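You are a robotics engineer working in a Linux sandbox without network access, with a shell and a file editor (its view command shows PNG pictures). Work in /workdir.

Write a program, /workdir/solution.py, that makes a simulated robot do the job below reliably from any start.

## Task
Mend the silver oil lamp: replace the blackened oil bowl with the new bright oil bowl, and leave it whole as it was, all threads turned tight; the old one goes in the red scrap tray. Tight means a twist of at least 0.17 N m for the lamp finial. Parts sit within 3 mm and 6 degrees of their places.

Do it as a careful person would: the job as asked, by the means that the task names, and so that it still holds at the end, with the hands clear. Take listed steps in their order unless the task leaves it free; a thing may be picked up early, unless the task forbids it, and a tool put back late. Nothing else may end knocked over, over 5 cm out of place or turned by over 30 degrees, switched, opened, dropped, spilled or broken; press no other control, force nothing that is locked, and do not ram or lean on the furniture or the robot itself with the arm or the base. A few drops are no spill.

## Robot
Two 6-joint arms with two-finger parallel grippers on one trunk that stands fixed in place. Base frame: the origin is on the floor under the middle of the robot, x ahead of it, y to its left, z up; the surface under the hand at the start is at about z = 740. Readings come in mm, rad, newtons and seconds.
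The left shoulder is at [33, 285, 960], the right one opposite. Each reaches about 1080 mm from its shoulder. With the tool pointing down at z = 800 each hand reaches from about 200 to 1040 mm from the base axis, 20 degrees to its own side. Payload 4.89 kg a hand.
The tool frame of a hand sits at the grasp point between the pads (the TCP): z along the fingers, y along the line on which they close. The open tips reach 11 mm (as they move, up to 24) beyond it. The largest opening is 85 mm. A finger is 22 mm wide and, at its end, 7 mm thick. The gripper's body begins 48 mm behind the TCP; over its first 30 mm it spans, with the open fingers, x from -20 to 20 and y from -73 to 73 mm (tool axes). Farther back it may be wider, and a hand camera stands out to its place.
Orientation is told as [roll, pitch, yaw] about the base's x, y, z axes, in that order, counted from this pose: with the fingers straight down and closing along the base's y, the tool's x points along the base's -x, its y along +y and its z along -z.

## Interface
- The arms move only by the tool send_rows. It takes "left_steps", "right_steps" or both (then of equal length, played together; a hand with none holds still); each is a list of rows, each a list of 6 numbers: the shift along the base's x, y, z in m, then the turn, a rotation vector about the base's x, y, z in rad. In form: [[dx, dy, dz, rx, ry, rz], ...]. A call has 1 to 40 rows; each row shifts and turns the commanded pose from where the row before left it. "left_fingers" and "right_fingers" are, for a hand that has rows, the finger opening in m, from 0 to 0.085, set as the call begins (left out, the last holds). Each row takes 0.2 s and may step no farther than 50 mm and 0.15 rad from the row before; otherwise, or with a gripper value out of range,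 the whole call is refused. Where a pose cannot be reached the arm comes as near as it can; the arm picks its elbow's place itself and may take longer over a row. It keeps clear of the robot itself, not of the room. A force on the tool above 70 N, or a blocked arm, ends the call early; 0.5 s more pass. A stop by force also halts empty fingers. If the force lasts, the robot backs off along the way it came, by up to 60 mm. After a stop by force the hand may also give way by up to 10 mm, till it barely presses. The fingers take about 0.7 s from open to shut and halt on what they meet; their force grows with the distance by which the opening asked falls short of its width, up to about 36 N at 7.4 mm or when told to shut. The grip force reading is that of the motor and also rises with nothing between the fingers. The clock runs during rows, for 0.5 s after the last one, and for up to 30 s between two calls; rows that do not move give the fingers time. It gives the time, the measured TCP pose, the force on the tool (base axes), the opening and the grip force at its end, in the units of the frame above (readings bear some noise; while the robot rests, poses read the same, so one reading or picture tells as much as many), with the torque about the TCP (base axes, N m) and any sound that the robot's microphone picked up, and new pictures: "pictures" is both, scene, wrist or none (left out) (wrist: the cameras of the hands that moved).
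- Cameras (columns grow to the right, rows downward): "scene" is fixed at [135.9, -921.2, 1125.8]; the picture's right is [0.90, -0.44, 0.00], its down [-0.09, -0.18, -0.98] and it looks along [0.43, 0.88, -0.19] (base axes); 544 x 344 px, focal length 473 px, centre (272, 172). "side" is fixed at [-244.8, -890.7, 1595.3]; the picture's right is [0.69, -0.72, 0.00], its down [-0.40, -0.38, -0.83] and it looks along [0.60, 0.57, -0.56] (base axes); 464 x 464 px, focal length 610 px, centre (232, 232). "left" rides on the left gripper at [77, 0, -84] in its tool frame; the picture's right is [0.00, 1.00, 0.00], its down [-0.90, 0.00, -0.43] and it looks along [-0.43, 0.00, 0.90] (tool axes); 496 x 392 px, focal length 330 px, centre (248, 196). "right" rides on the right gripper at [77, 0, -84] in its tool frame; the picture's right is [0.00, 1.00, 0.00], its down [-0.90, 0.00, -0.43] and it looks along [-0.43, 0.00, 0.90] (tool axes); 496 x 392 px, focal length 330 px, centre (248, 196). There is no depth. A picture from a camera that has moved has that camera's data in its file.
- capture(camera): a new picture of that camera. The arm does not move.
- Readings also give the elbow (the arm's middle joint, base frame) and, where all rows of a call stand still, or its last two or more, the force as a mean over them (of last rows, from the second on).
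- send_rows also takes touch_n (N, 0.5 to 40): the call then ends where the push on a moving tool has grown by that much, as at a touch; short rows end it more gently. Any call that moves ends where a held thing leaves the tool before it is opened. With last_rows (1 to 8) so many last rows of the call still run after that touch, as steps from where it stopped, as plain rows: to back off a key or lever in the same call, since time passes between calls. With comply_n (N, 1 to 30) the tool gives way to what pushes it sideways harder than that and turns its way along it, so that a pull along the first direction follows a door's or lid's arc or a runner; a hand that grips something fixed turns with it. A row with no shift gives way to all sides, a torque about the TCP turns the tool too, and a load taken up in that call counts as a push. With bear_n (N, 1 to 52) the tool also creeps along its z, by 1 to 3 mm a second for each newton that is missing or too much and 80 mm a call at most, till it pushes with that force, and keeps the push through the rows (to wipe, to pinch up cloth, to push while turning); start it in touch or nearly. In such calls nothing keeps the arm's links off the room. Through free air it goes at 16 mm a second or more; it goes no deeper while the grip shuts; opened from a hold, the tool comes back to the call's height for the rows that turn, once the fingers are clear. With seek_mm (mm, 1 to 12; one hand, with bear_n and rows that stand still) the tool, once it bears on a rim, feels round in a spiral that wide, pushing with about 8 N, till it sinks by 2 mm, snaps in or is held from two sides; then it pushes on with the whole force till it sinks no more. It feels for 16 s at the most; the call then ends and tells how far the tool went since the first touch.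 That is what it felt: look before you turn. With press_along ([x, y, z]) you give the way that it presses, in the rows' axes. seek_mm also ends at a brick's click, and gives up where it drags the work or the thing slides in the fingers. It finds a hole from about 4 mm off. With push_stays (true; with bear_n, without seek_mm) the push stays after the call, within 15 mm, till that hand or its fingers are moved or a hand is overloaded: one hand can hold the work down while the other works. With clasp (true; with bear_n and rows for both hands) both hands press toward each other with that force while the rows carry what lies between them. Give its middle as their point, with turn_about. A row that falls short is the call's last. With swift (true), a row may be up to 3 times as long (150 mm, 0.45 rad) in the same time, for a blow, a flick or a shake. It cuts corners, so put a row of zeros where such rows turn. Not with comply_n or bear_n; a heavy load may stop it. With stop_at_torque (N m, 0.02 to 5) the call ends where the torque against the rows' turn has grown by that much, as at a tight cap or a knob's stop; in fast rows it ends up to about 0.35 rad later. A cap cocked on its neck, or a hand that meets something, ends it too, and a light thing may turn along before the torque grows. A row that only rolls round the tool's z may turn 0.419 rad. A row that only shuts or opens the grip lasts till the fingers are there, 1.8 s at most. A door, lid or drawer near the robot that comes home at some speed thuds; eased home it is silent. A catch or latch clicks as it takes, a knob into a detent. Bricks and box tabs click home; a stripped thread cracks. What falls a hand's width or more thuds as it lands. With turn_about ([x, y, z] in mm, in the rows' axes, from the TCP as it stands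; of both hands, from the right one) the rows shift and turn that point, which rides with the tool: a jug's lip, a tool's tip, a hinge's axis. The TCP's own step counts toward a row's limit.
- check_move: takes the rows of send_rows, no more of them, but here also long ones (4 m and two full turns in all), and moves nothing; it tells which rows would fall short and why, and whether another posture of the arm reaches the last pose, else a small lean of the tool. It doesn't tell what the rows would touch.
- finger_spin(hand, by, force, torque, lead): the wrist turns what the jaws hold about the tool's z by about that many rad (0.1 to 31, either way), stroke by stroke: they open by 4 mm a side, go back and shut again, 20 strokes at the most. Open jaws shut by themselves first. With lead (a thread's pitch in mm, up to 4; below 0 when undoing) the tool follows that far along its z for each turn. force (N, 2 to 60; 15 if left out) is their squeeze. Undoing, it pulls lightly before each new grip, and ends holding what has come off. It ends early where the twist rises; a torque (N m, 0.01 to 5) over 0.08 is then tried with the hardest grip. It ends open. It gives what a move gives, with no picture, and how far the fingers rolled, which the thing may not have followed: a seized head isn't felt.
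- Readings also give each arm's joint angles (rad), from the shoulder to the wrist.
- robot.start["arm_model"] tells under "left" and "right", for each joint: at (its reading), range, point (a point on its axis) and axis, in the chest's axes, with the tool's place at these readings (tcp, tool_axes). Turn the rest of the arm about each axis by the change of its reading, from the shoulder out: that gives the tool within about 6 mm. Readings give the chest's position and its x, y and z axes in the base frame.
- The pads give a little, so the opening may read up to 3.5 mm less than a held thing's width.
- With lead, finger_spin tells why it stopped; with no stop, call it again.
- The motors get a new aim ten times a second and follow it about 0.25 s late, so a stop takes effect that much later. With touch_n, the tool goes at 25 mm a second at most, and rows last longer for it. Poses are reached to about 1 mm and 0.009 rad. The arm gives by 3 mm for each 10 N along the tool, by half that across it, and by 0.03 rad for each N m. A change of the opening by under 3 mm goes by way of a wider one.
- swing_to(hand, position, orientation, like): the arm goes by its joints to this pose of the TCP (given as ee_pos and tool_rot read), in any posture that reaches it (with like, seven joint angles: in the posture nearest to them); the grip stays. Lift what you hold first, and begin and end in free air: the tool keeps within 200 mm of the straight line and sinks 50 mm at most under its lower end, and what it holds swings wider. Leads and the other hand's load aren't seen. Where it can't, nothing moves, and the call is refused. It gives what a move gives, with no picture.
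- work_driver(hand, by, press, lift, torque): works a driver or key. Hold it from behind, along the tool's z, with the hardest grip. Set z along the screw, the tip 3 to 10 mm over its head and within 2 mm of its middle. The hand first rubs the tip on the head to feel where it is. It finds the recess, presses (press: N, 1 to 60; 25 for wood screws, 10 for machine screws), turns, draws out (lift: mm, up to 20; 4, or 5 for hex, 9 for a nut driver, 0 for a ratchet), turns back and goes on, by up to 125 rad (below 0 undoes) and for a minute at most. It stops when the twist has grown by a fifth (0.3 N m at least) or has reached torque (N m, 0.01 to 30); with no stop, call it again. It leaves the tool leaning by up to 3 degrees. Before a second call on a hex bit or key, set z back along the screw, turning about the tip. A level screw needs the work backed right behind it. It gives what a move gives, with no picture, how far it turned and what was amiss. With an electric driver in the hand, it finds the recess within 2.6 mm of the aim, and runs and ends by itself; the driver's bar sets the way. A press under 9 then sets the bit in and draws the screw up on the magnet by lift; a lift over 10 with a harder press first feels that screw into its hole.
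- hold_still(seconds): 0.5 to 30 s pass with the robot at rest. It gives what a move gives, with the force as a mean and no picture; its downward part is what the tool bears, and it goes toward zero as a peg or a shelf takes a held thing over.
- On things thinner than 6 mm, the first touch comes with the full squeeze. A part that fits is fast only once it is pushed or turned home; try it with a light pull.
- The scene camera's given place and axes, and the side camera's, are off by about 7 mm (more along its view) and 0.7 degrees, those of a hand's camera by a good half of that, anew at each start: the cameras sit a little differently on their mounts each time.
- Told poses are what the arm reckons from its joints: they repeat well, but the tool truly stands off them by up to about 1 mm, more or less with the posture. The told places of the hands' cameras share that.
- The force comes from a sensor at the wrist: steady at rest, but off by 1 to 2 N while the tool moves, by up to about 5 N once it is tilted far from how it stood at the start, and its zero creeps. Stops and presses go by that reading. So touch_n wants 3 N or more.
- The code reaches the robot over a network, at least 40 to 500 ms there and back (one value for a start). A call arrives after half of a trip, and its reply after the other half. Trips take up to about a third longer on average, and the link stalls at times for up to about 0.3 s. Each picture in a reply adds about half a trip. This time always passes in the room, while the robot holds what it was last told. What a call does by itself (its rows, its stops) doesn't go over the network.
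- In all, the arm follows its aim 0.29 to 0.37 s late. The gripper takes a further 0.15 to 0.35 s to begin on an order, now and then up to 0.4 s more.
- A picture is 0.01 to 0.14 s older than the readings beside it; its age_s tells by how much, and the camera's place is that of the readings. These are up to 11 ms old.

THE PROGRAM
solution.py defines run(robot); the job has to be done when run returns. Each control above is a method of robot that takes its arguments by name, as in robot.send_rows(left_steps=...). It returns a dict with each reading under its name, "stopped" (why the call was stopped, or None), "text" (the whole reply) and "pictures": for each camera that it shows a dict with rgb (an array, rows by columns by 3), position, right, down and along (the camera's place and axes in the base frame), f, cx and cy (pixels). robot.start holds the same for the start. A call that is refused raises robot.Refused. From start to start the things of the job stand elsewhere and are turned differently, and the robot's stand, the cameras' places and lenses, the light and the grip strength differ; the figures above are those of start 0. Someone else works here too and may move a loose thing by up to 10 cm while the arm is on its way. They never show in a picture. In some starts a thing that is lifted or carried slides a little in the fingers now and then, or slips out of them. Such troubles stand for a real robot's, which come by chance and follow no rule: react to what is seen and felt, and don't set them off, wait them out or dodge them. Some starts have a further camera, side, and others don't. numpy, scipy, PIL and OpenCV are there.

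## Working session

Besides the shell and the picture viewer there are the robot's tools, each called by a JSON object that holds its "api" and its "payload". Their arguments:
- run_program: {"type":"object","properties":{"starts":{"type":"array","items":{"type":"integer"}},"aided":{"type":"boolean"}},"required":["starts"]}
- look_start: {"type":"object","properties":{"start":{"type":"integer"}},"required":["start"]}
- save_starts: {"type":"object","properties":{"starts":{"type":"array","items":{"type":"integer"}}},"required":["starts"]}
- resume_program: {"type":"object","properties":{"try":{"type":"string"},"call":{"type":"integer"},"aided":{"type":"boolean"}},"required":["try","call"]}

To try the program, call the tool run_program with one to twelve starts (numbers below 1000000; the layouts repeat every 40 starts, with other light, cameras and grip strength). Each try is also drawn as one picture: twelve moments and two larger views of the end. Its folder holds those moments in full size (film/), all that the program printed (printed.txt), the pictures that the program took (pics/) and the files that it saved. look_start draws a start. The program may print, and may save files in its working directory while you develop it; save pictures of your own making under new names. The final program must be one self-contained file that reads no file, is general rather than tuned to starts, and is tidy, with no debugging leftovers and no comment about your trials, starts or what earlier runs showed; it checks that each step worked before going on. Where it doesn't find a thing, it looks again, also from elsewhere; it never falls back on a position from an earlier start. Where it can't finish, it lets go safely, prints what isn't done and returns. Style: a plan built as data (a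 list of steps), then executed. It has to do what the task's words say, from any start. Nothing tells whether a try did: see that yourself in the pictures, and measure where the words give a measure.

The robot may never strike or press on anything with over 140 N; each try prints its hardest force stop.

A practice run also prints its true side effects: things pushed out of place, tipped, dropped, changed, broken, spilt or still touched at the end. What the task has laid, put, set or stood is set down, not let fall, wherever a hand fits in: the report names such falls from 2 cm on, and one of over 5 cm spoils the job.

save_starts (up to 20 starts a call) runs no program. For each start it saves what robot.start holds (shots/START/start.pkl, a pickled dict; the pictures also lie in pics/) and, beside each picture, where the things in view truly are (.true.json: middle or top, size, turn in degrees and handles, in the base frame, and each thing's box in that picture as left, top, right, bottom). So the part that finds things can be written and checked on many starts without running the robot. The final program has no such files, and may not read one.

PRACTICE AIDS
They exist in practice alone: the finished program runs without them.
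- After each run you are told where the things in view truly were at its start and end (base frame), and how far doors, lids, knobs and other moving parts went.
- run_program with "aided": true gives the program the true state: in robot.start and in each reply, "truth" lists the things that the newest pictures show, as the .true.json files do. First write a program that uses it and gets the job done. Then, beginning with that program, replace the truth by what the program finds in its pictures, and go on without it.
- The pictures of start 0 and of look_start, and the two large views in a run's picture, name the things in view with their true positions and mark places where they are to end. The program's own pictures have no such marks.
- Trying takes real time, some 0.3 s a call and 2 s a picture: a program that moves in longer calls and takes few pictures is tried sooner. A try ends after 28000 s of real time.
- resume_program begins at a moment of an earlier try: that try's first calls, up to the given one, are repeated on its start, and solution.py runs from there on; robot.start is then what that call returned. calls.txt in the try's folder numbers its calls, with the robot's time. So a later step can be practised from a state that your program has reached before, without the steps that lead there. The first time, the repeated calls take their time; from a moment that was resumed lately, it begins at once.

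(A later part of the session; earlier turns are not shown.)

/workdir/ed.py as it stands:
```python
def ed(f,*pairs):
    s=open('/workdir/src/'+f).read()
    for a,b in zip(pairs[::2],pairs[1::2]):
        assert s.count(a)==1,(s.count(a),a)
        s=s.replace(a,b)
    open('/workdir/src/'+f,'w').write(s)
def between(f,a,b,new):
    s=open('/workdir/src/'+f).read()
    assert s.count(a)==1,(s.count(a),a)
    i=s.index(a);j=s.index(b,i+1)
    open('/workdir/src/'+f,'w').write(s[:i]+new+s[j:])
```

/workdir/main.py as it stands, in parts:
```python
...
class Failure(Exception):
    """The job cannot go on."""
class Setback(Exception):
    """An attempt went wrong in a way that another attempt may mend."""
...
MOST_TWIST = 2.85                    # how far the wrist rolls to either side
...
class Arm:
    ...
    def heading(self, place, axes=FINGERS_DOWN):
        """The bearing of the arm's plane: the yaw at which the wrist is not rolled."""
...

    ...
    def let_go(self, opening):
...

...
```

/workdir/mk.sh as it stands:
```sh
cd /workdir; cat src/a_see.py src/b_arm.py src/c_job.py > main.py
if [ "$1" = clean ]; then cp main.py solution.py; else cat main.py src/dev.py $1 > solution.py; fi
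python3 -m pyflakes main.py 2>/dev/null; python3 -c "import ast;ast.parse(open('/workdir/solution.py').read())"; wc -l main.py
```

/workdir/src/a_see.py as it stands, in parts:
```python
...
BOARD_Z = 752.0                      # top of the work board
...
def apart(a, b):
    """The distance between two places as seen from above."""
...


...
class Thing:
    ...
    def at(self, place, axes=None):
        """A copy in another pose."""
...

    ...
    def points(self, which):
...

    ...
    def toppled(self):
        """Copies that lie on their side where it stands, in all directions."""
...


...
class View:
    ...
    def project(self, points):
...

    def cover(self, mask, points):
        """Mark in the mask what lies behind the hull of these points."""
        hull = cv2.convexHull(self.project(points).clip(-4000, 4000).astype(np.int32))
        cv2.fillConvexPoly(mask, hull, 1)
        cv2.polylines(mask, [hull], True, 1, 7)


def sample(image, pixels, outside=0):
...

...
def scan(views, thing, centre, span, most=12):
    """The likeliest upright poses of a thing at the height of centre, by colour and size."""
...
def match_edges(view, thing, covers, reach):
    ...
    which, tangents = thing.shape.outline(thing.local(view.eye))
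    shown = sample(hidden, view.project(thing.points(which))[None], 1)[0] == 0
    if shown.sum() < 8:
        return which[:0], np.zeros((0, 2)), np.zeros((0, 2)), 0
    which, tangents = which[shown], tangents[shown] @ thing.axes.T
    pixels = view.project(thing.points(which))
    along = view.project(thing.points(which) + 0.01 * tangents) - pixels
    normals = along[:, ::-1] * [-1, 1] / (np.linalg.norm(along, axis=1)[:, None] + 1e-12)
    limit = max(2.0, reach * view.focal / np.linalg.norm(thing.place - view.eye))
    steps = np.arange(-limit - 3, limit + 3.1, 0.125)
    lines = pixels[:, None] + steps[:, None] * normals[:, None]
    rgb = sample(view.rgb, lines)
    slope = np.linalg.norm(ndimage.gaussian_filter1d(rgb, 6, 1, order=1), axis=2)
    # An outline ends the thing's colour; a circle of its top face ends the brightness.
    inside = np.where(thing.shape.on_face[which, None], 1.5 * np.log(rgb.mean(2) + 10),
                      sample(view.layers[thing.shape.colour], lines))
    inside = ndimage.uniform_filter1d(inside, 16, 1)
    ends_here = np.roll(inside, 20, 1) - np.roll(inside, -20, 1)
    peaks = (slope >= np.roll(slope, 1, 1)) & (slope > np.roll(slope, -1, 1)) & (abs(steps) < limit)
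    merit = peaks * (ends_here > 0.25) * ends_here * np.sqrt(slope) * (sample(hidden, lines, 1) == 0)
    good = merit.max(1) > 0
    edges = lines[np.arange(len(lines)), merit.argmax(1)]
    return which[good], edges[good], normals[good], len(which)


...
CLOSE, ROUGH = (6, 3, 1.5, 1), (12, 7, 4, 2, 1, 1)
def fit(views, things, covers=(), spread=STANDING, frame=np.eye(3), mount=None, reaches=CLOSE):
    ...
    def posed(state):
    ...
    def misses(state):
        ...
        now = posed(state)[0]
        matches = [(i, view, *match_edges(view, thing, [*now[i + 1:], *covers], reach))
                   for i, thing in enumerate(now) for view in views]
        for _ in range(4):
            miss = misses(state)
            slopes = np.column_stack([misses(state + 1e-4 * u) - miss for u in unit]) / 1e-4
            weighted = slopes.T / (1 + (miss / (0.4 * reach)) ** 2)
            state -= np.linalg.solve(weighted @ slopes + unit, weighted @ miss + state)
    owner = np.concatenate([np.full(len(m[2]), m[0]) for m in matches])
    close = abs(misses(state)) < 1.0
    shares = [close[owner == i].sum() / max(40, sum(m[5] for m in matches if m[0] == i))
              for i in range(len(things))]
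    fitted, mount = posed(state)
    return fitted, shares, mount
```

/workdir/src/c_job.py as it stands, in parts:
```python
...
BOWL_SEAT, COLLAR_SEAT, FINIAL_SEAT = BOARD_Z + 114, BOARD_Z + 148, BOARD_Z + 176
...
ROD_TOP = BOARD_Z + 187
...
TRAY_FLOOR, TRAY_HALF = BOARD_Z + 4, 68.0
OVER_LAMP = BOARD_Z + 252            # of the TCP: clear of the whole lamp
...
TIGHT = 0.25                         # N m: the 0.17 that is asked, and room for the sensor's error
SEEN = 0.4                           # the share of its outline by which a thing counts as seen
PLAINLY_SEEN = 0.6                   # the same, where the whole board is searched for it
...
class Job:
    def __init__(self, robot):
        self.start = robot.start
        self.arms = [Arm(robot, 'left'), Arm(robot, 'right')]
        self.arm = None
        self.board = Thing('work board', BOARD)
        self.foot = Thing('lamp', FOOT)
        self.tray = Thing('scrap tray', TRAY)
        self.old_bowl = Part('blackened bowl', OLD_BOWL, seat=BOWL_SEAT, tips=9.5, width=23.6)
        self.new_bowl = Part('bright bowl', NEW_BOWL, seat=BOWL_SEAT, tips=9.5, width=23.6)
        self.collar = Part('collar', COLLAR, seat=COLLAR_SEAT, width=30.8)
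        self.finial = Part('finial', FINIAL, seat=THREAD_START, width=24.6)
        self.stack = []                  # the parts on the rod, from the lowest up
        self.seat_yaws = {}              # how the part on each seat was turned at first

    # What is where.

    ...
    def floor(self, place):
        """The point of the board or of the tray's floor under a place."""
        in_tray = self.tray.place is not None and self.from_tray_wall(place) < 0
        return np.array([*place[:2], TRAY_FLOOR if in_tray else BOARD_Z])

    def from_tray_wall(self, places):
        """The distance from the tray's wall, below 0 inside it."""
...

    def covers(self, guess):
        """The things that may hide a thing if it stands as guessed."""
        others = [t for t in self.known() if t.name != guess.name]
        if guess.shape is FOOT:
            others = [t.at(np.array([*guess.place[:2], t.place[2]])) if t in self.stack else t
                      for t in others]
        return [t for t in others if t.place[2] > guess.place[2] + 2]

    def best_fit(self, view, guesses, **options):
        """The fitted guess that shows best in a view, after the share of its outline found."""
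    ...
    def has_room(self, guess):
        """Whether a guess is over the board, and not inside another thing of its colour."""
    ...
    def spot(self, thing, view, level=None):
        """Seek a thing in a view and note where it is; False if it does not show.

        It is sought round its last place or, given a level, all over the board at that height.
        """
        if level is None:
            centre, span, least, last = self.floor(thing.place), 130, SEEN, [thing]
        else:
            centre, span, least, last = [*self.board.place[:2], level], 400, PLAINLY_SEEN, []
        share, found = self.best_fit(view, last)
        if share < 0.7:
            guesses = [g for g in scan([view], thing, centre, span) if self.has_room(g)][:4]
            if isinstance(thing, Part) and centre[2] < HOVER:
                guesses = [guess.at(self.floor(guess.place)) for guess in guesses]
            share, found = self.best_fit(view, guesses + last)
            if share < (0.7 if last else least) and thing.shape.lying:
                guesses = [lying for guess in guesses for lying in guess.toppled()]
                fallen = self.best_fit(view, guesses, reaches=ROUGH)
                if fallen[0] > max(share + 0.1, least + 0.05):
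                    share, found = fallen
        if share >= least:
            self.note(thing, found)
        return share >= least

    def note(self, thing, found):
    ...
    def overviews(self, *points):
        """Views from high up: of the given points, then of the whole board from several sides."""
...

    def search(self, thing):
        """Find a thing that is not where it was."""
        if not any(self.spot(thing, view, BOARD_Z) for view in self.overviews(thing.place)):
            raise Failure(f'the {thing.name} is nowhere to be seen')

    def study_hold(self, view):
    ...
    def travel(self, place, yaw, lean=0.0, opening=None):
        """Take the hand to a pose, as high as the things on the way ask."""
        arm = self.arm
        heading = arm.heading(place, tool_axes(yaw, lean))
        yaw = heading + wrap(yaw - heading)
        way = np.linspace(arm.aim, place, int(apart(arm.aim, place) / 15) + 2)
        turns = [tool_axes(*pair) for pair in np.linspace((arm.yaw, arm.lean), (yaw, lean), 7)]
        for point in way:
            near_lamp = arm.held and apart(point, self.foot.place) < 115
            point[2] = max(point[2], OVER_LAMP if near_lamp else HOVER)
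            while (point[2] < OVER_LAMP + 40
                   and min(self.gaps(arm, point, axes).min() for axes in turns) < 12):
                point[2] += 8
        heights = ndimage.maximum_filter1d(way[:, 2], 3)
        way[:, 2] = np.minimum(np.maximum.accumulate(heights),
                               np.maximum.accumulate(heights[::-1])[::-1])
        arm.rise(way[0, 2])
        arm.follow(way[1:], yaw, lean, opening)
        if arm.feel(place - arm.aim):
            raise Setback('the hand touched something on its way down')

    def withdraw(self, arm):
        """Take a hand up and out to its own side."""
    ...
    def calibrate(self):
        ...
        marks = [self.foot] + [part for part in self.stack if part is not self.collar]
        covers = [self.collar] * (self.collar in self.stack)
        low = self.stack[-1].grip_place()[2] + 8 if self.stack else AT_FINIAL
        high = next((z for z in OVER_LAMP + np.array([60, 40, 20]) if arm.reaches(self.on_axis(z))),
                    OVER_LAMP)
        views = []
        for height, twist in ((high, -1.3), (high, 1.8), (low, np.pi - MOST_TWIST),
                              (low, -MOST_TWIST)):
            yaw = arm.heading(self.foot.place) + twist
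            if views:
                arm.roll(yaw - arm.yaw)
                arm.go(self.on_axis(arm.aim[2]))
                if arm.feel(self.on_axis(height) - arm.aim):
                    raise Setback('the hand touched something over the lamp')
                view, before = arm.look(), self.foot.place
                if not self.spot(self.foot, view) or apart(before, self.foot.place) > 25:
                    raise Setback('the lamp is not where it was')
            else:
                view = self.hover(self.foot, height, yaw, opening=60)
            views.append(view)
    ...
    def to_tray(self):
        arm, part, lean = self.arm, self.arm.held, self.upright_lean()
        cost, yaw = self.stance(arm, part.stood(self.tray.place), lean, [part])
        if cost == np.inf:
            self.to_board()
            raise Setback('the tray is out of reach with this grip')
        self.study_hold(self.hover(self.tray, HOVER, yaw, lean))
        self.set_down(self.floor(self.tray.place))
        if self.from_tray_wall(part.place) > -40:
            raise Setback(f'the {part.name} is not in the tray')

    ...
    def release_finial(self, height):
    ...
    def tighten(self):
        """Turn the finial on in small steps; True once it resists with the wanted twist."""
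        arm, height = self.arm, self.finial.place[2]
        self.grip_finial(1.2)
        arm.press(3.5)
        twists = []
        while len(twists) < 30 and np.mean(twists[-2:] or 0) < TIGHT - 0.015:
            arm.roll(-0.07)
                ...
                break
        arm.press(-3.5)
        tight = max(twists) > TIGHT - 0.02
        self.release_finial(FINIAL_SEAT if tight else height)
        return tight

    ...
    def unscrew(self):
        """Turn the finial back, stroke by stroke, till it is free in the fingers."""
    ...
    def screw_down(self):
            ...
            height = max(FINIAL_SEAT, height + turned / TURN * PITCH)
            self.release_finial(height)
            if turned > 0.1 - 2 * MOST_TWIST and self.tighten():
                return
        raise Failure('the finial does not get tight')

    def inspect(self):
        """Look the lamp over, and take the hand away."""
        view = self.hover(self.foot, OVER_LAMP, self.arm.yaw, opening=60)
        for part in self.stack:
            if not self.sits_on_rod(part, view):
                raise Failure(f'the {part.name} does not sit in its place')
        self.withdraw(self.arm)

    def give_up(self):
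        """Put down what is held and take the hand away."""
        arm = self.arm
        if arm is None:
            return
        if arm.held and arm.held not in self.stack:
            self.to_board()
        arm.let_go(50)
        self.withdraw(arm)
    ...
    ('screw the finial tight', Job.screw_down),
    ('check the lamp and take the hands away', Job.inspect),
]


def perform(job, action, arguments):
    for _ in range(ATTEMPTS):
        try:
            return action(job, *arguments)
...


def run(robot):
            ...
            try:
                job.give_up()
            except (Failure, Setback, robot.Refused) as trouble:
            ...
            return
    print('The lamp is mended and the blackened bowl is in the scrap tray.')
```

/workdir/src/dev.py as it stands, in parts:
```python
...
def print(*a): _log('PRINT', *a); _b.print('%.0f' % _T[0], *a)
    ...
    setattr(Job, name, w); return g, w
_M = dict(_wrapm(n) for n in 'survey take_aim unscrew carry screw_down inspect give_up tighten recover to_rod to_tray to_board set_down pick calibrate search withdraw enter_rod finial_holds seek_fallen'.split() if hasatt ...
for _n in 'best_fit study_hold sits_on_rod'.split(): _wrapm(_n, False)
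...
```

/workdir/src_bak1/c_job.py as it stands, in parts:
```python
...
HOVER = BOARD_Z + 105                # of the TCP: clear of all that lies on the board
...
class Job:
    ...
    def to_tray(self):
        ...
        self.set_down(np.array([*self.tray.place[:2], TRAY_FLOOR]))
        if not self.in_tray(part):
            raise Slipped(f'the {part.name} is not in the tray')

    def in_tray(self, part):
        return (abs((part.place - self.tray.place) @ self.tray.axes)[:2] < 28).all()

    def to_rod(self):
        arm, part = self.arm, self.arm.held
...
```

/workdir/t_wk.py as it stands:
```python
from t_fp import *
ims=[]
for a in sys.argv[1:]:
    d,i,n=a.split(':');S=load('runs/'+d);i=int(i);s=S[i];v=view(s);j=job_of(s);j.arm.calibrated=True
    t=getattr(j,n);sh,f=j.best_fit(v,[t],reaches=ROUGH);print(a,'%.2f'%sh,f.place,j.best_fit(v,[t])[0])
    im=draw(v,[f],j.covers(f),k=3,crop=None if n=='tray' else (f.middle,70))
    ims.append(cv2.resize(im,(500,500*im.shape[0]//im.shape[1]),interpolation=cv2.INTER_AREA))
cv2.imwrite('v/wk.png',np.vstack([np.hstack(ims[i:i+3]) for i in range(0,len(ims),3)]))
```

```bash
cd /workdir && python3 t_wk.py 017_start24:32:finial 020_start42:33:finial 017_start17:32:finial 020_start40:20:tray 017_start17:20:tray 017_start23:20:tray; grep -A4 "PIC 20 " runs/020_start40/log.txt | cut -c1-120
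```

```text
017_start24:32:finial 0.46 [492.3 -33.4 752. ] 0.46296296296296297
020_start42:33:finial 0.53 [353.  136.6 752. ] 0.49537037037037035
017_start17:32:finial 0.54 [500.7 -44.2 752. ] 0.5462962962962963
020_start40:20:tray 0.83 [ 504.3 -259.8  752. ] 0.264
017_start17:20:tray 0.80 [ 404.2 -209.8  752. ] 0.2831858407079646
017_start23:20:tray 0.81 [ 404.3 -209.7  752. ] 0.2764227642276423
 264.8   #123 PIC 20 foot 434,-93,752 y-82 t0; new 640,42,752 y-47 t0; col 578,-93,752 y-53 t0; fin 418,56,752 y-112 t0;
 264.8   <best_fit (0.26, scrap tray [ 504.3 -270.6  752. ] y180.0 t0.0)
 264.8   <best_fit (0.46, scrap tray [ 504.1 -258.7  756. ] y179.8 t0.0)
 264.8    <best_fit (0.99, blackened bowl [ 502.1 -267.7  825.4] y111.0 t0.3)
 264.8    <best_fit (0.99, blackened bowl [ 502.1 -267.8  825.4] y110.9 t0.3)
```

View /workdir/v/wk.png

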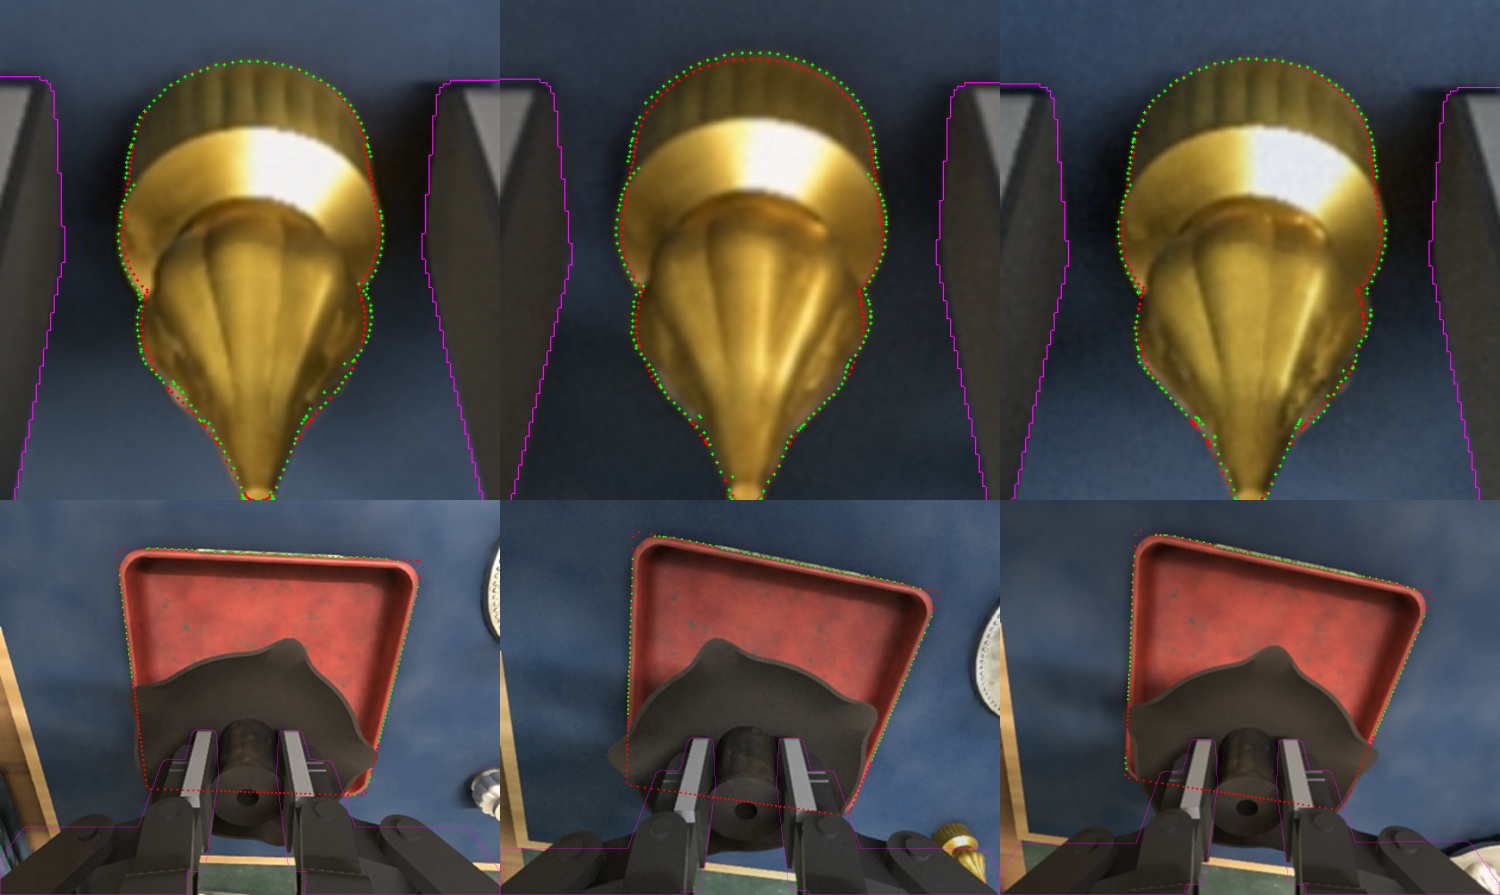

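```bash
cd /workdir && python3 - <<'E'
from ed import *
ed('a_see.py',
"""    def cover(self, mask, points):""","""    def pixels_per_mm(self, place):
        return self.focal / np.linalg.norm(place - self.eye)

    def cover(self, mask, points):""",
"limit = max(2.0, reach * view.focal / np.linalg.norm(thing.place - view.eye))","limit = max(2.0, reach * view.pixels_per_mm(thing.place))",
"""    merit = peaks * (ends_here > 0.25) * ends_here * np.sqrt(slope) * (sample(hidden, lines, 1) == 0)
""","""    peaks &= (ends_here > 0.25) & (sample(hidden, lines, 1) == 0)
    merit = peaks * ends_here * np.sqrt(slope)
""",
"""    owner = np.concatenate([np.full(len(m[2]), m[0]) for m in matches])
    close = abs(misses(state)) < 1.0
    shares = [close[owner == i].sum() / max(40, sum(m[5] for m in matches if m[0] == i))
              for i in range(len(things))]
    fitted, mount = posed(state)
    return fitted, shares, mount
""","""    fitted, fitted_mount = posed(state)
    found, expected = np.zeros((2, len(things)))
    for i, view, which, edges, normals, in_sight in matches:
        miss = ((view.project(fitted[i].points(which)) - edges) * normals).sum(1)
        found[i] += np.sum(abs(miss) < max(1.0, 0.45 * view.pixels_per_mm(fitted[i].place)))
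        expected[i] += in_sight
    return fitted, found / np.maximum(expected, 40), fitted_mount
""")
between('c_job.py',"        if level is None:\n            centre","        if share >= least:\n            self.note(thing, found)\n        return share >= least",
"""        if level is None:
            centre, span, least, last = [*thing.place[:2], BOARD_Z], 130, SEEN, [thing]
        else:
            centre, span, least, last = [*self.board.place[:2], level], 400, PLAINLY_SEEN, []
        share, found = self.best_fit(view, last)
        if share < 0.7:
            guesses = [g for g in scan([view], thing, centre, span) if self.has_room(g)][:4]
            if isinstance(thing, Part) and centre[2] == BOARD_Z:
                guesses = [guess.at(self.floor(guess.place)) for guess in guesses]
            share, found = self.best_fit(view, guesses + last)
            if share < PLAINLY_SEEN:
                guesses = [lying for guess in guesses for lying in guess.toppled()]
                fallen = self.best_fit(view, guesses, reaches=ROUGH)
                if fallen[0] > max(share + 0.15, least + 0.05):
                    share, found = fallen
""")
ed('c_job.py',
"""        \"\"\"Point the hand at a thing, or so far over it, from a height; gives a view that shows it.\"\"\"""",
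"""        \"\"\"Point the hand at a thing, or so far over it, from a height; gives a view of it.\"\"\"""",
"""        yaw = arm.heading(self.foot.place) + twist
        if apart(arm.place""","""        yaw = arm.heading(self.foot.place) + twist
        if arm.width < finial.opening - 5:
            arm.let_go(finial.opening)
        if apart(arm.place""",
"""            self.release_finial(height)
            if turned > 0.1 - 2 * MOST_TWIST and self.tighten():
                return
""","""            self.release_finial(height)
            bites = turned > 0.1 - 2 * MOST_TWIST
            if bites and height > FINIAL_SEAT + 2.5:
                self.unscrew()
                raise Setback('the finial binds before it is down')
            if bites and self.tighten():
                return
""",
"""        tight = max(twists) > TIGHT - 0.02
""","""        self.twist = np.mean(twists[-2:])
        tight = self.twist > TIGHT - 0.04
""",
"""        self.seat_yaws = {}              # how the part on each seat was turned at first
""","""        self.seat_yaws = {}              # how the part on each seat was turned at first
        self.twist = 0.0                 # N m: how hard the finial resisted when last tightened
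""",
"""        if self.from_tray_wall(part.place) > -40:
            raise""","""        if not self.in_tray(part):
            raise""",
"""    def covers(self, guess):""","""    def in_tray(self, part):
        return self.from_tray_wall(part.place) < -40

    def covers(self, guess):""",
"""        in_tray = self.tray.place is not None and self.from_tray_wall(place) < 0
        return np.array([*place[:2], TRAY_FLOOR if in_tray else BOARD_Z])""","""        over_tray = self.tray.place is not None and self.from_tray_wall(place) < 0
        return np.array([*place[:2], TRAY_FLOOR if over_tray else BOARD_Z])""",
"""    def inspect(self):
        \"\"\"Look the lamp over, and take the hand away.\"\"\"
""","""    def check_lamp(self):
        \"\"\"See that the parts sit in their places on the rod.\"\"\"
""",
"""                raise Failure(f'the {part.name} does not sit in its place')
        self.withdraw(self.arm)

    def give_up(self):
        \"\"\"Put down what is held and take the hand away.\"\"\"
""","""                raise Failure(f'the {part.name} does not sit in its place')

    def check_tray(self):
        \"\"\"See that the blackened bowl still lies in the tray; if not, put it back.\"\"\"
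        self.search(self.tray, self.old_bowl)
        if not self.in_tray(self.old_bowl):
            perform(self, Job.carry, ('old_bowl', Job.to_tray))

    def clear_hand(self):
        \"\"\"Put down whatever is held and take the working hand away.\"\"\"
""",
"""    def search(self, thing):
        \"\"\"Find a thing that is not where it was.\"\"\"
        if not any(self.spot(thing, view, BOARD_Z) for view in self.overviews(thing.place)):
            raise Failure(f'the {thing.name} is nowhere to be seen')
""","""    def search(self, *things):
        \"\"\"Find things anew, wherever on the board they are.\"\"\"
        for view in self.overviews(things[0].place):
            things = [thing for thing in things if not self.spot(thing, view, BOARD_Z)]
            if not things:
                return
        raise Failure(f'the {things[0].name} is nowhere to be seen')
""",
"""    ('check the lamp and take the hands away', Job.inspect),
""","""    ('check the lamp', Job.check_lamp),
    ('check the scrap tray', Job.check_tray),
    ('take the hands away', Job.clear_hand),
""",
"job.give_up()","job.clear_hand()",
"""    print('The lamp is mended and the blackened bowl is in the scrap tray.')""",
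"""    print(f'The lamp is mended, its finial tightened to {job.twist:.2f} N m, '
          'and the blackened bowl is in the scrap tray.')""",
"""def perform(job, action, arguments):
""","""def perform(job, action, arguments):
    \"\"\"Do one step, beginning it anew after each setback.\"\"\"
""")
ed('dev.py','inspect give_up','check_lamp check_tray clear_hand')
E
cat > src/bind.py <<'E'

_tw = Job.twist_finial; _once = [0]
def _twist(self, angle, step, **o):
    if angle < 0:
        _once[0] += 1
        if _once[0] == 2: angle /= 2
    return _tw(self, angle, step, **o)
Job.twist_finial = _twist
PLAN = PLAN[:-3] + [('out', Job.carry, 'old_bowl', Job.to_board)] + PLAN[-3:]
E
sh mk.sh src/bind.py; grep -n -A32 "def spot" src/c_job.py | tail -14
```

```text
1301 main.py
126-                    share, found = fallen
127-        if share >= least:
128-            self.note(thing, found)
129-        return share >= least
130-
131-    def note(self, thing, found):
132-        thing.place, thing.axes = found.place, found.axes
133-        if thing is self.foot:
134-            for part in self.stack:
135-                part.place = self.on_axis(part.place[2])
136-
137-    def viewpoint(self, arm, point, swing=0.0):
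138-        """A pose from which the arm's camera overlooks the point, after how awkward it is."""
139-        angle = 0.09 if arm.held else 0.24
```

{"api": "run_program", "payload": {"starts": [47,61,48], "aided": true}}

```text
start 47: the program ran to its end; ended at 648 s after 342 calls; force stops 0; side effects: none; picture: runs/021_start47/film.png
truly, at the start (base frame, mm): lamp foot middle [384.0, -56.0, 846.0], turned -104.0 degrees; lamp stem middle [384.0, -56.0, 825.0], turned -104.0 degrees; bright oil bowl middle [536.0, 122.0, 769.0], turned -72.0 degrees; fluted lamp collar middle [384.0, -56.0, 914.0], turned -104.0 degrees; lamp finial middle [384.0, -56.0, 949.0], turned -104.0 degrees; blackened oil bowl middle [384.0, -56.0, 883.0], turned -104.0 degrees; scrap tray top [405.0, -210.0, 756.0], turned -90.0 degrees; red scrap tray middle [405.0, -210.0, 764.0], turned -90.0 degrees; lamp leaflet middle [726.0, -80.0, 873.0], turned -89.0 degrees; blue work t-shirt middle [599.0, 391.0, 790.0], its own corners (two of the hem, then the upper outer ends) [[556.0, 292.0, 746.0], [574.0, 324.0, 745.0], [639.0, 294.0, 774.0], [624.0, 294.0, 748.0]], the middle of its top edge [620.0, 450.0, 822.0], 13% lying open; folded blue t-shirt middle [646.0, -536.0, 769.0], turned -89.0 degrees
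truly, at the end (base frame, mm): lamp foot middle [386.0, -54.0, 846.0], turned -114.0 degrees; lamp stem middle [387.0, -54.0, 825.0], turned -114.0 degrees; bright oil bowl middle [386.0, -55.0, 883.0], turned -113.0 degrees; fluted lamp collar middle [387.0, -54.0, 914.0], turned -113.0 degrees; lamp finial middle [386.0, -54.0, 949.0], turned 120.0 degrees; blackened oil bowl middle [405.0, -210.0, 773.0], turned 2.0 degrees; scrap tray top [405.0, -210.0, 756.0], turned -90.0 degrees; folded blue t-shirt middle [646.0, -536.0, 769.0], turned -89.0 degrees
414 Setback: the finial binds before it is down.
648 The lamp is mended, its finial tightened to 0.27 N m, and the blackened bowl is in the scrap tray.

start 61: the program ran to its end; ended at 670 s after 344 calls; force stops 0; side effects: none; picture: runs/021_start61/film.png
truly, at the start (base frame, mm): lamp foot middle [810.0, 17.0, 846.0], turned -76.0 degrees; lamp stem middle [810.0, 17.0, 825.0], turned -76.0 degrees; bright oil bowl middle [916.0, 148.0, 769.0], turned -81.0 degrees; fluted lamp collar middle [810.0, 17.0, 914.0], turned -76.0 degrees; lamp finial middle [810.0, 17.0, 949.0], turned -76.0 degrees; blackened oil bowl middle [810.0, 17.0, 883.0], turned -76.0 degrees; scrap tray top [1001.0, -74.0, 756.0], turned -45.0 degrees
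truly, at the end (base frame, mm): lamp foot middle [810.0, 17.0, 846.0], turned -76.0 degrees; lamp stem middle [810.0, 17.0, 825.0], turned -76.0 degrees; bright oil bowl middle [810.0, 17.0, 883.0], turned -75.0 degrees; fluted lamp collar middle [810.0, 17.0, 914.0], turned -75.0 degrees; lamp finial middle [810.0, 17.0, 949.0], turned -178.0 degrees; blackened oil bowl middle [1000.0, -73.0, 773.0], turned -79.0 degrees; scrap tray top [1001.0, -74.0, 756.0], turned -45.0 degrees; wooden cloth tray middle [608.0, 672.0, 750.0], turned 45.0 degrees
443 Setback: the finial binds before it is down.
670 The lamp is mended, its finial tightened to 0.25 N m, and the blackened bowl is in the scrap tray.

start 48: the program ran to its end; ended at 747 s after 328 calls; force stops 0; side effects: none; picture: runs/021_start48/film.png
truly, at the start (base frame, mm): lamp foot middle [371.0, -49.0, 846.0], turned -86.0 degrees; lamp stem middle [372.0, -49.0, 825.0], turned -86.0 degrees; bright oil bowl middle [548.0, 132.0, 769.0], turned -167.0 degrees; fluted lamp collar middle [372.0, -49.0, 914.0], turned -86.0 degrees; lamp finial middle [372.0, -49.0, 949.0], turned -86.0 degrees; blackened oil bowl middle [372.0, -49.0, 883.0], turned -86.0 degrees; scrap tray top [405.0, -210.0, 756.0], turned -90.0 degrees; red scrap tray middle [405.0, -210.0, 764.0], turned -90.0 degrees; lamp leaflet middle [735.0, 43.0, 873.0], turned -85.0 degrees; blue work t-shirt middle [599.0, 390.0, 790.0], its own corners (two of the hem, then the upper outer ends) [[556.0, 291.0, 746.0], [575.0, 324.0, 745.0], [639.0, 294.0, 774.0], [624.0, 294.0, 748.0]], the middle of its top edge [620.0, 449.0, 822.0], 13% lying open; blue work board middle [415.0, -50.0, 746.0], turned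 -90.0 degrees
truly, at the end (base frame, mm): lamp foot middle [373.0, -48.0, 846.0], turned -86.0 degrees; lamp stem middle [373.0, -48.0, 825.0], turned -86.0 degrees; bright oil bowl middle [373.0, -48.0, 883.0], turned -159.0 degrees; fluted lamp collar middle [373.0, -48.0, 914.0], turned -88.0 degrees; lamp finial middle [373.0, -48.0, 949.0], turned 165.0 degrees; blackened oil bowl middle [410.0, -210.0, 773.0], turned 27.0 degrees; scrap tray top [405.0, -210.0, 756.0], turned -90.0 degrees; folded blue t-shirt middle [645.0, -536.0, 769.0], turned -90.0 degrees
337 Setback: the collar is not between the fingers.
491 Setback: the finial binds before it is down.
746 The lamp is mended, its finial tightened to 0.27 N m, and the blackened bowl is in the scrap tray.
```

```bash
cd /workdir && grep -o "PIC [0-9]* foot [^ ]* [^ ]*" runs/021_start47/log.txt | awk '{k=$4" "$5; if(k!=p) printf "%s:%s | ",$2,k; p=k}'; echo; n=$(grep -n ">tighten" runs/021_start47/log.txt | head -1 | cut -d: -f1); sed -n "$((n-5)),$((n+26))p" runs/021_start47/log.txt | cut -c1-190
```

```text
0:384,-56,752 y-104 | 10:384,-55,752 y-104 | 35:384,-56,752 y-104 | 38:385,-56,752 y-104 | 39:385,-55,752 y-104 | 43:385,-55,752 y-105 | 45:386,-55,752 y-105 | 55:386,-54,752 y-114 | 
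 522.2  #275 r 2 [-0.2  0.1  0.6] 0.00 -> [386.2 -55.6 954. ] j7 -2.84 F [0.8 0.3 0.5] Tz -0.02 w 38.7
 524.0  #276 r 3 [0. 0. 0.] 0.00 fingers=0.0 -> [386.1 -55.2 954.1] j7 -2.84 F [0.3 2.9 0.6] Tz 0.0 w 25.0
 525.1  #277 r 2 [ 0.   0.  -2.5] 0.00 -> [386.1 -55.1 954.1] j7 -2.84 F [-0.4  0.6  5.4] Tz 0.01 w 25.0
 531.2  #278 r 40 [ 0.   0.  -0.9] -5.70 stop_at_torque=0.1 -> [385.4 -55.3 953.6] j7 0.90 F [1.2 0.4 0.5] Tz -0.08 w 24.3 stopped in row 27 (right hand): the torque grew by the amount asked
 532.8  #279 r 2 [0. 0. 0.] 0.00 fingers=0.0386 -> [385.4 -55.3 953.6] j7 0.90 F [0.3 0.3 0.7] Tz -0.01 w 38.4
 532.8  >tighten
 534.4   #280 r 4 [0.  0.  1.4] 0.00 -> [385.4 -55.2 954.6] j7 0.90 F [0.2 0.5 0.7] Tz -0.03 w 38.4
 536.6   #281 r 7 [0. 0. 0.] 2.11 -> [385.3 -55.1 954.6] j7 -1.20 F [0.4 0.2 0.3] Tz -0.03 w 38.4
 536.6   #282 PIC 44 foot 385,-55,752 y-105 t0; new 385,-56,866 y-104 t0; col 386,-55,900 y-104 t0; fin 385,-55,928 y150 t0; old 405,-210,756 y-126 t0; tray 405,-210,752 y-90 t0;
 536.6   <best_fit (1.00, lamp [385.6 -55.6 752. ] y90.0 t0.0)
 538.0   #283 r 2 [ 0.2 -0.4  0.2] 0.00 -> [385.4 -55.1 954.6] j7 -1.20 F [0.4 0.2 0.3] Tz -0.04 w 38.4
 539.2   #284 r 2 [ 0.1 -0.4  0.2] 0.00 -> [385.1 -56.3 955.7] j7 -1.20 F [0.5 0.4 0.3] Tz -0.06 w 38.4
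 540.4   #285 r 2 [ 0.3  0.3 -0.4] 0.00 -> [386.1 -55.8 954.6] j7 -1.20 F [0.2 0.7 0.9] Tz -0.02 w 38.4
 542.1   #286 r 3 [0. 0. 0.] 0.00 fingers=0.0 -> [385.9 -55.8 954.7] j7 -1.21 F [-0.4  0.2  0.9] Tz -0.02 w 24.3
 543.3   #287 r 2 [ 0.   0.  -3.5] 0.00 -> [385.9 -55.8 954.7] j7 -1.21 F [-1.3 -0.5  8.1] Tz -0.04 w 24.3
 544.5   #288 r 2 [0. 0. 0.] -0.07 -> [385.9 -55.7 954.4] j7 -1.14 F [-1.4 -0.4  7.2] Tz 0.13 w 24.3
 545.7   #289 r 2 [0. 0. 0.] -0.07 -> [385.8 -55.7 954.4] j7 -1.07 F [-0.7 -0.6  7.5] Tz 0.13 w 24.3
 546.9   #290 r 2 [0. 0. 0.] -0.07 -> [385.8 -55.6 954.4] j7 -1.00 F [-1.5 -0.6  7.5] Tz 0.16 w 24.3
 548.1   #291 r 2 [0. 0. 0.] -0.07 -> [385.8 -55.5 954.3] j7 -0.94 F [-1.2 -0.6  7.8] Tz 0.17 w 24.3
 549.2   #292 r 2 [0. 0. 0.] -0.07 -> [385.7 -55.5 954.3] j7 -0.87 F [-1.3 -0.8  7.6] Tz 0.19 w 24.3
 550.4   #293 r 2 [0. 0. 0.] -0.07 -> [385.7 -55.4 954.2] j7 -0.80 F [-1.3 -0.8  7.3] Tz 0.26 w 24.3
 551.6   #294 r 2 [0. 0. 0.] -0.07 -> [385.7 -55.3 954.2] j7 -0.72 F [-0.9 -0.5  7.8] Tz 0.28 w 24.3
 553.7   #295 r 2 [0.  0.  3.5] 0.00 -> [385.7 -55.3 954.2] j7 -0.72 F [0.8 0.8 0.3] Tz 0.1 w 24.3
 556.2   #296 r 2 [0. 0. 0.] 0.00 fingers=0.0386 -> [386.5 -55.5 955.4] j7 -0.72 F [0.4 0.2 0.4] Tz -0.01 w 39.0
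 556.2  <tighten True
 556.2 >carry old_bowl to_board
 556.2  >pick blackened bowl [ 404.5 -209.5  756. ] y89.8 t0.0 None
 558.2   #297 r 5 [ 0.   0.  55.1] 0.00 -> [ 385.4  -56.1 1010.4] j7 -0.72 F [ 0.3  0.5 -0.2] Tz -0.02 w 39.0
 561.4   #298 r 12 [  18.5 -153.7 -144.2] -1.06 fingers=0.0376 -> [ 404.3 -209.6  865.6] j7 -0.01 F [0.3 0.6 0.8] Tz 0.01 w 37.1
 562.5   #299 r 2 [ 0.   0.  -8.9] 0.00 touch_n=4.5 -> [ 404.7 -209.7  857. ] j7 -0.01 F [0.3 0.5 1.1] Tz 0.02 w 37.1
 562.5   #300 PIC 45 foot 386,-55,752 y-105 t0; new 385,-56,866 y-104 t0; col 386,-55,900 y-105 t0; fin 386,-55,928 y129 t0; old 405,-210,756 y-126 t0; tray 405,-210,752 y-90 t0;
 562.5   <best_fit (0.98, blackened bowl [ 404.9 -209.9  756. ] y89.9 t0.0)
```

```bash
cd /workdir && sed -n '/PIC 52 /,/PIC 56 /p' runs/021_start47/log.txt | cut -c1-200
```

```text
 605.8    #323 PIC 52 foot 386,-55,752 y-105 t0; new 385,-56,866 y-104 t0; col 386,-55,900 y-105 t0; fin 386,-55,928 y129 t0; old 360,136,752 y-89 t0; tray 405,-210,752 y-90 t0;
 605.8    <best_fit (0.88, blackened bowl [360.3 136.7 752. ] y127.5 t0.0)
 607.6    #324 r 4 [-0.3 -2.2  0. ] 0.00 -> [359.5 153.8 856.8] j7 2.46 F [0.3 0.6 0.1] Tz -0.01 w 38.1
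 612.2    #325 r 19 [  0.4 -14.4 -71.3] 0.00 touch_n=4.5 -> [360.2 139.4 786. ] j7 2.45 F [0.2 0.6 0.5] Tz -0.01 w 38.1
 612.2    #326 PIC 53 foot 386,-55,752 y-105 t0; new 385,-56,866 y-104 t0; col 386,-55,900 y-105 t0; fin 386,-55,928 y129 t0; old 360,136,752 y-89 t0; tray 405,-210,752 y-90 t0;
 612.2    <best_fit (0.90, blackened bowl [360.1 136.5 752. ] y127.5 t0.0)
 613.6    #327 r 2 [-0.1 -0.2  0. ] 0.00 -> [360.2 139.3 786.1] j7 2.45 F [0.3 0.6 0.7] Tz -0.01 w 38.1
 615.5    #328 r 3 [0. 0. 0.] 0.00 fingers=0.0 -> [360.1 138.7 786.1] j7 2.45 F [1.  0.2 0.8] Tz -0.01 w 24.3
 615.5    #329 PIC 54 foot 386,-55,752 y-105 t0; new 385,-56,866 y-104 t0; col 386,-55,900 y-105 t0; fin 386,-55,928 y129 t0; old 360,136,752 y-89 t0; tray 405,-210,752 y-90 t0;
 615.5    <best_fit (0.93, blackened bowl [360.1 136.5 752. ] y127.6 t0.0)
 615.5   HOLD blackened bowl [ 4.5  0.  33.9] [-19.5  -0.5 -98.1]
 617.7   #330 r 6 [-0.5 14.4 71.3] 0.00 -> [359.2 153.5 857.1] j7 2.46 F [ 0.5  0.7 -1.2] Tz -0.04 w 24.3
 617.7   >to_tray
 623.6    #331 r 25 [  29.7 -365.9   88. ] 1.75 -> [ 388.8 -212.5  945. ] j7 -0.01 F [ 0.6  0.5 -0.4] Tz -0.01 w 24.0
 628.0    #332 r 18 [  0.   0. -88.] 0.00 touch_n=4.5 -> [ 389.5 -212.   857.1] j7 -0.01 F [0.7 0.2 0.1] Tz 0.0 w 24.0
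 628.0    #333 PIC 55 foot 386,-54,752 y-114 t0; new 386,-55,866 y-113 t0; col 387,-54,900 y-113 t0; fin 386,-54,928 y120 t0; old 398,-210,804 y3 t30; tray 405,-210,752 y-90 t0;
 628.0    <best_fit (0.84, scrap tray [ 408.3 -209.7  752. ] y90.0 t0.0)
 628.0     <best_fit (0.10, blackened bowl [ 391.6 -211.6  829.1] y-127.3 t0.1)
 628.0     <best_fit (0.78, blackened bowl [ 407.  -208.7  828.2] y-135.4 t31.2)
 628.0    HOLD blackened bowl [-11.8  -0.5  31.8] [ 34.1   0.4 -94. ]
 628.0    <study_hold True
 628.0    >set_down [ 408.3 -209.7  756. ]
 629.9     #334 r 4 [ 1.4 -1.   0. ] 0.00 -> [ 390.1 -213.6  856.7] j7 -0.01 F [ 0.3  0.1 -0.4] Tz 0.01 w 24.0
 634.5     #335 r 24 [  0.   0. -67.] 0.00 touch_n=3.5 -> [ 391.2 -213.4  798.4] j7 -0.01 F [0.4 0.4 0.9] Tz -0.01 w 24.0 stopped in row 20 (right hand): the force on the tool changed by as much as wa
 636.0     #336 r 2 [0. 0. 0.] 0.00 fingers=0.0376 -> [ 391.2 -213.4  798.4] j7 -0.01 F [0.1 0.1 0.6] Tz 0.01 w 38.1
 637.8     #337 r 5 [-11.4  -2.4  58.6] 0.00 -> [ 379.2 -215.9  857. ] j7 -0.01 F [ 0.4 -0.1  0.2] Tz -0.01 w 38.1
 637.8     #338 PIC 56 foot 386,-54,752 y-114 t0; new 386,-55,866 y-113 t0; col 387,-54,900 y-113 t0; fin 386,-54,928 y120 t0; old 405,-210,756 y2 t0; tray 405,-210,752 y-90 t0;
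```

```bash
cd /workdir && python3 - <<'E'
from ed import *
ed('c_job.py',
"""        for point in way:
            near_lamp = arm.held and apart(point, self.foot.place) < 115
            point[2] = max(point[2], OVER_LAMP if near_lamp else HOVER)
""","""        over_rod = max([0] + [part.place[2] + part.shape.top - ROD_TOP for part in self.stack])
        for point in way:
            load_near_lamp = arm.held and apart(point, self.foot.place) < 115
            point[2] = max(point[2], OVER_LAMP + over_rod if load_near_lamp else HOVER)
""")
E
sh mk.sh src/bind.py
```

```text
1302 main.py
```

{"api": "run_program", "payload": {"starts": [47], "aided": true}}

```text
start 47: the program ran to its end; ended at 646 s after 341 calls; force stops 0; side effects: none; picture: runs/022_start47/film.png
truly, at the start (base frame, mm): lamp foot middle [384.0, -56.0, 846.0], turned -104.0 degrees; lamp stem middle [384.0, -56.0, 825.0], turned -104.0 degrees; bright oil bowl middle [536.0, 122.0, 769.0], turned -72.0 degrees; fluted lamp collar middle [384.0, -56.0, 914.0], turned -104.0 degrees; lamp finial middle [384.0, -56.0, 949.0], turned -104.0 degrees; blackened oil bowl middle [384.0, -56.0, 883.0], turned -104.0 degrees; scrap tray top [405.0, -210.0, 756.0], turned -90.0 degrees; red scrap tray middle [405.0, -210.0, 764.0], turned -90.0 degrees; lamp leaflet middle [726.0, -80.0, 873.0], turned -89.0 degrees; blue work t-shirt middle [599.0, 391.0, 790.0], its own corners (two of the hem, then the upper outer ends) [[556.0, 292.0, 746.0], [574.0, 324.0, 745.0], [639.0, 294.0, 774.0], [624.0, 294.0, 748.0]], the middle of its top edge [620.0, 450.0, 822.0], 13% lying open; folded blue t-shirt middle [646.0, -536.0, 769.0], turned -89.0 degrees
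truly, at the end (base frame, mm): lamp foot middle [385.0, -55.0, 846.0], turned -105.0 degrees; lamp stem middle [385.0, -55.0, 825.0], turned -105.0 degrees; bright oil bowl middle [386.0, -55.0, 883.0], turned -104.0 degrees; fluted lamp collar middle [385.0, -55.0, 914.0], turned -104.0 degrees; lamp finial middle [385.0, -55.0, 949.0], turned 137.0 degrees; blackened oil bowl middle [409.0, -209.0, 773.0], turned 11.0 degrees; scrap tray top [405.0, -210.0, 756.0], turned -90.0 degrees; folded blue t-shirt middle [646.0, -536.0, 769.0], turned -89.0 degrees
410 Setback: the finial binds before it is down.
646 The lamp is mended, its finial tightened to 0.26 N m, and the blackened bowl is in the scrap tray.
```

```bash
cd /workdir && sh mk.sh && rm -rf src_bak2 && cp -r src src_bak2 && df -h . | tail -1
```

```text
1302 main.py
/dev/vda        252G  3.9G   78G   5% /
```

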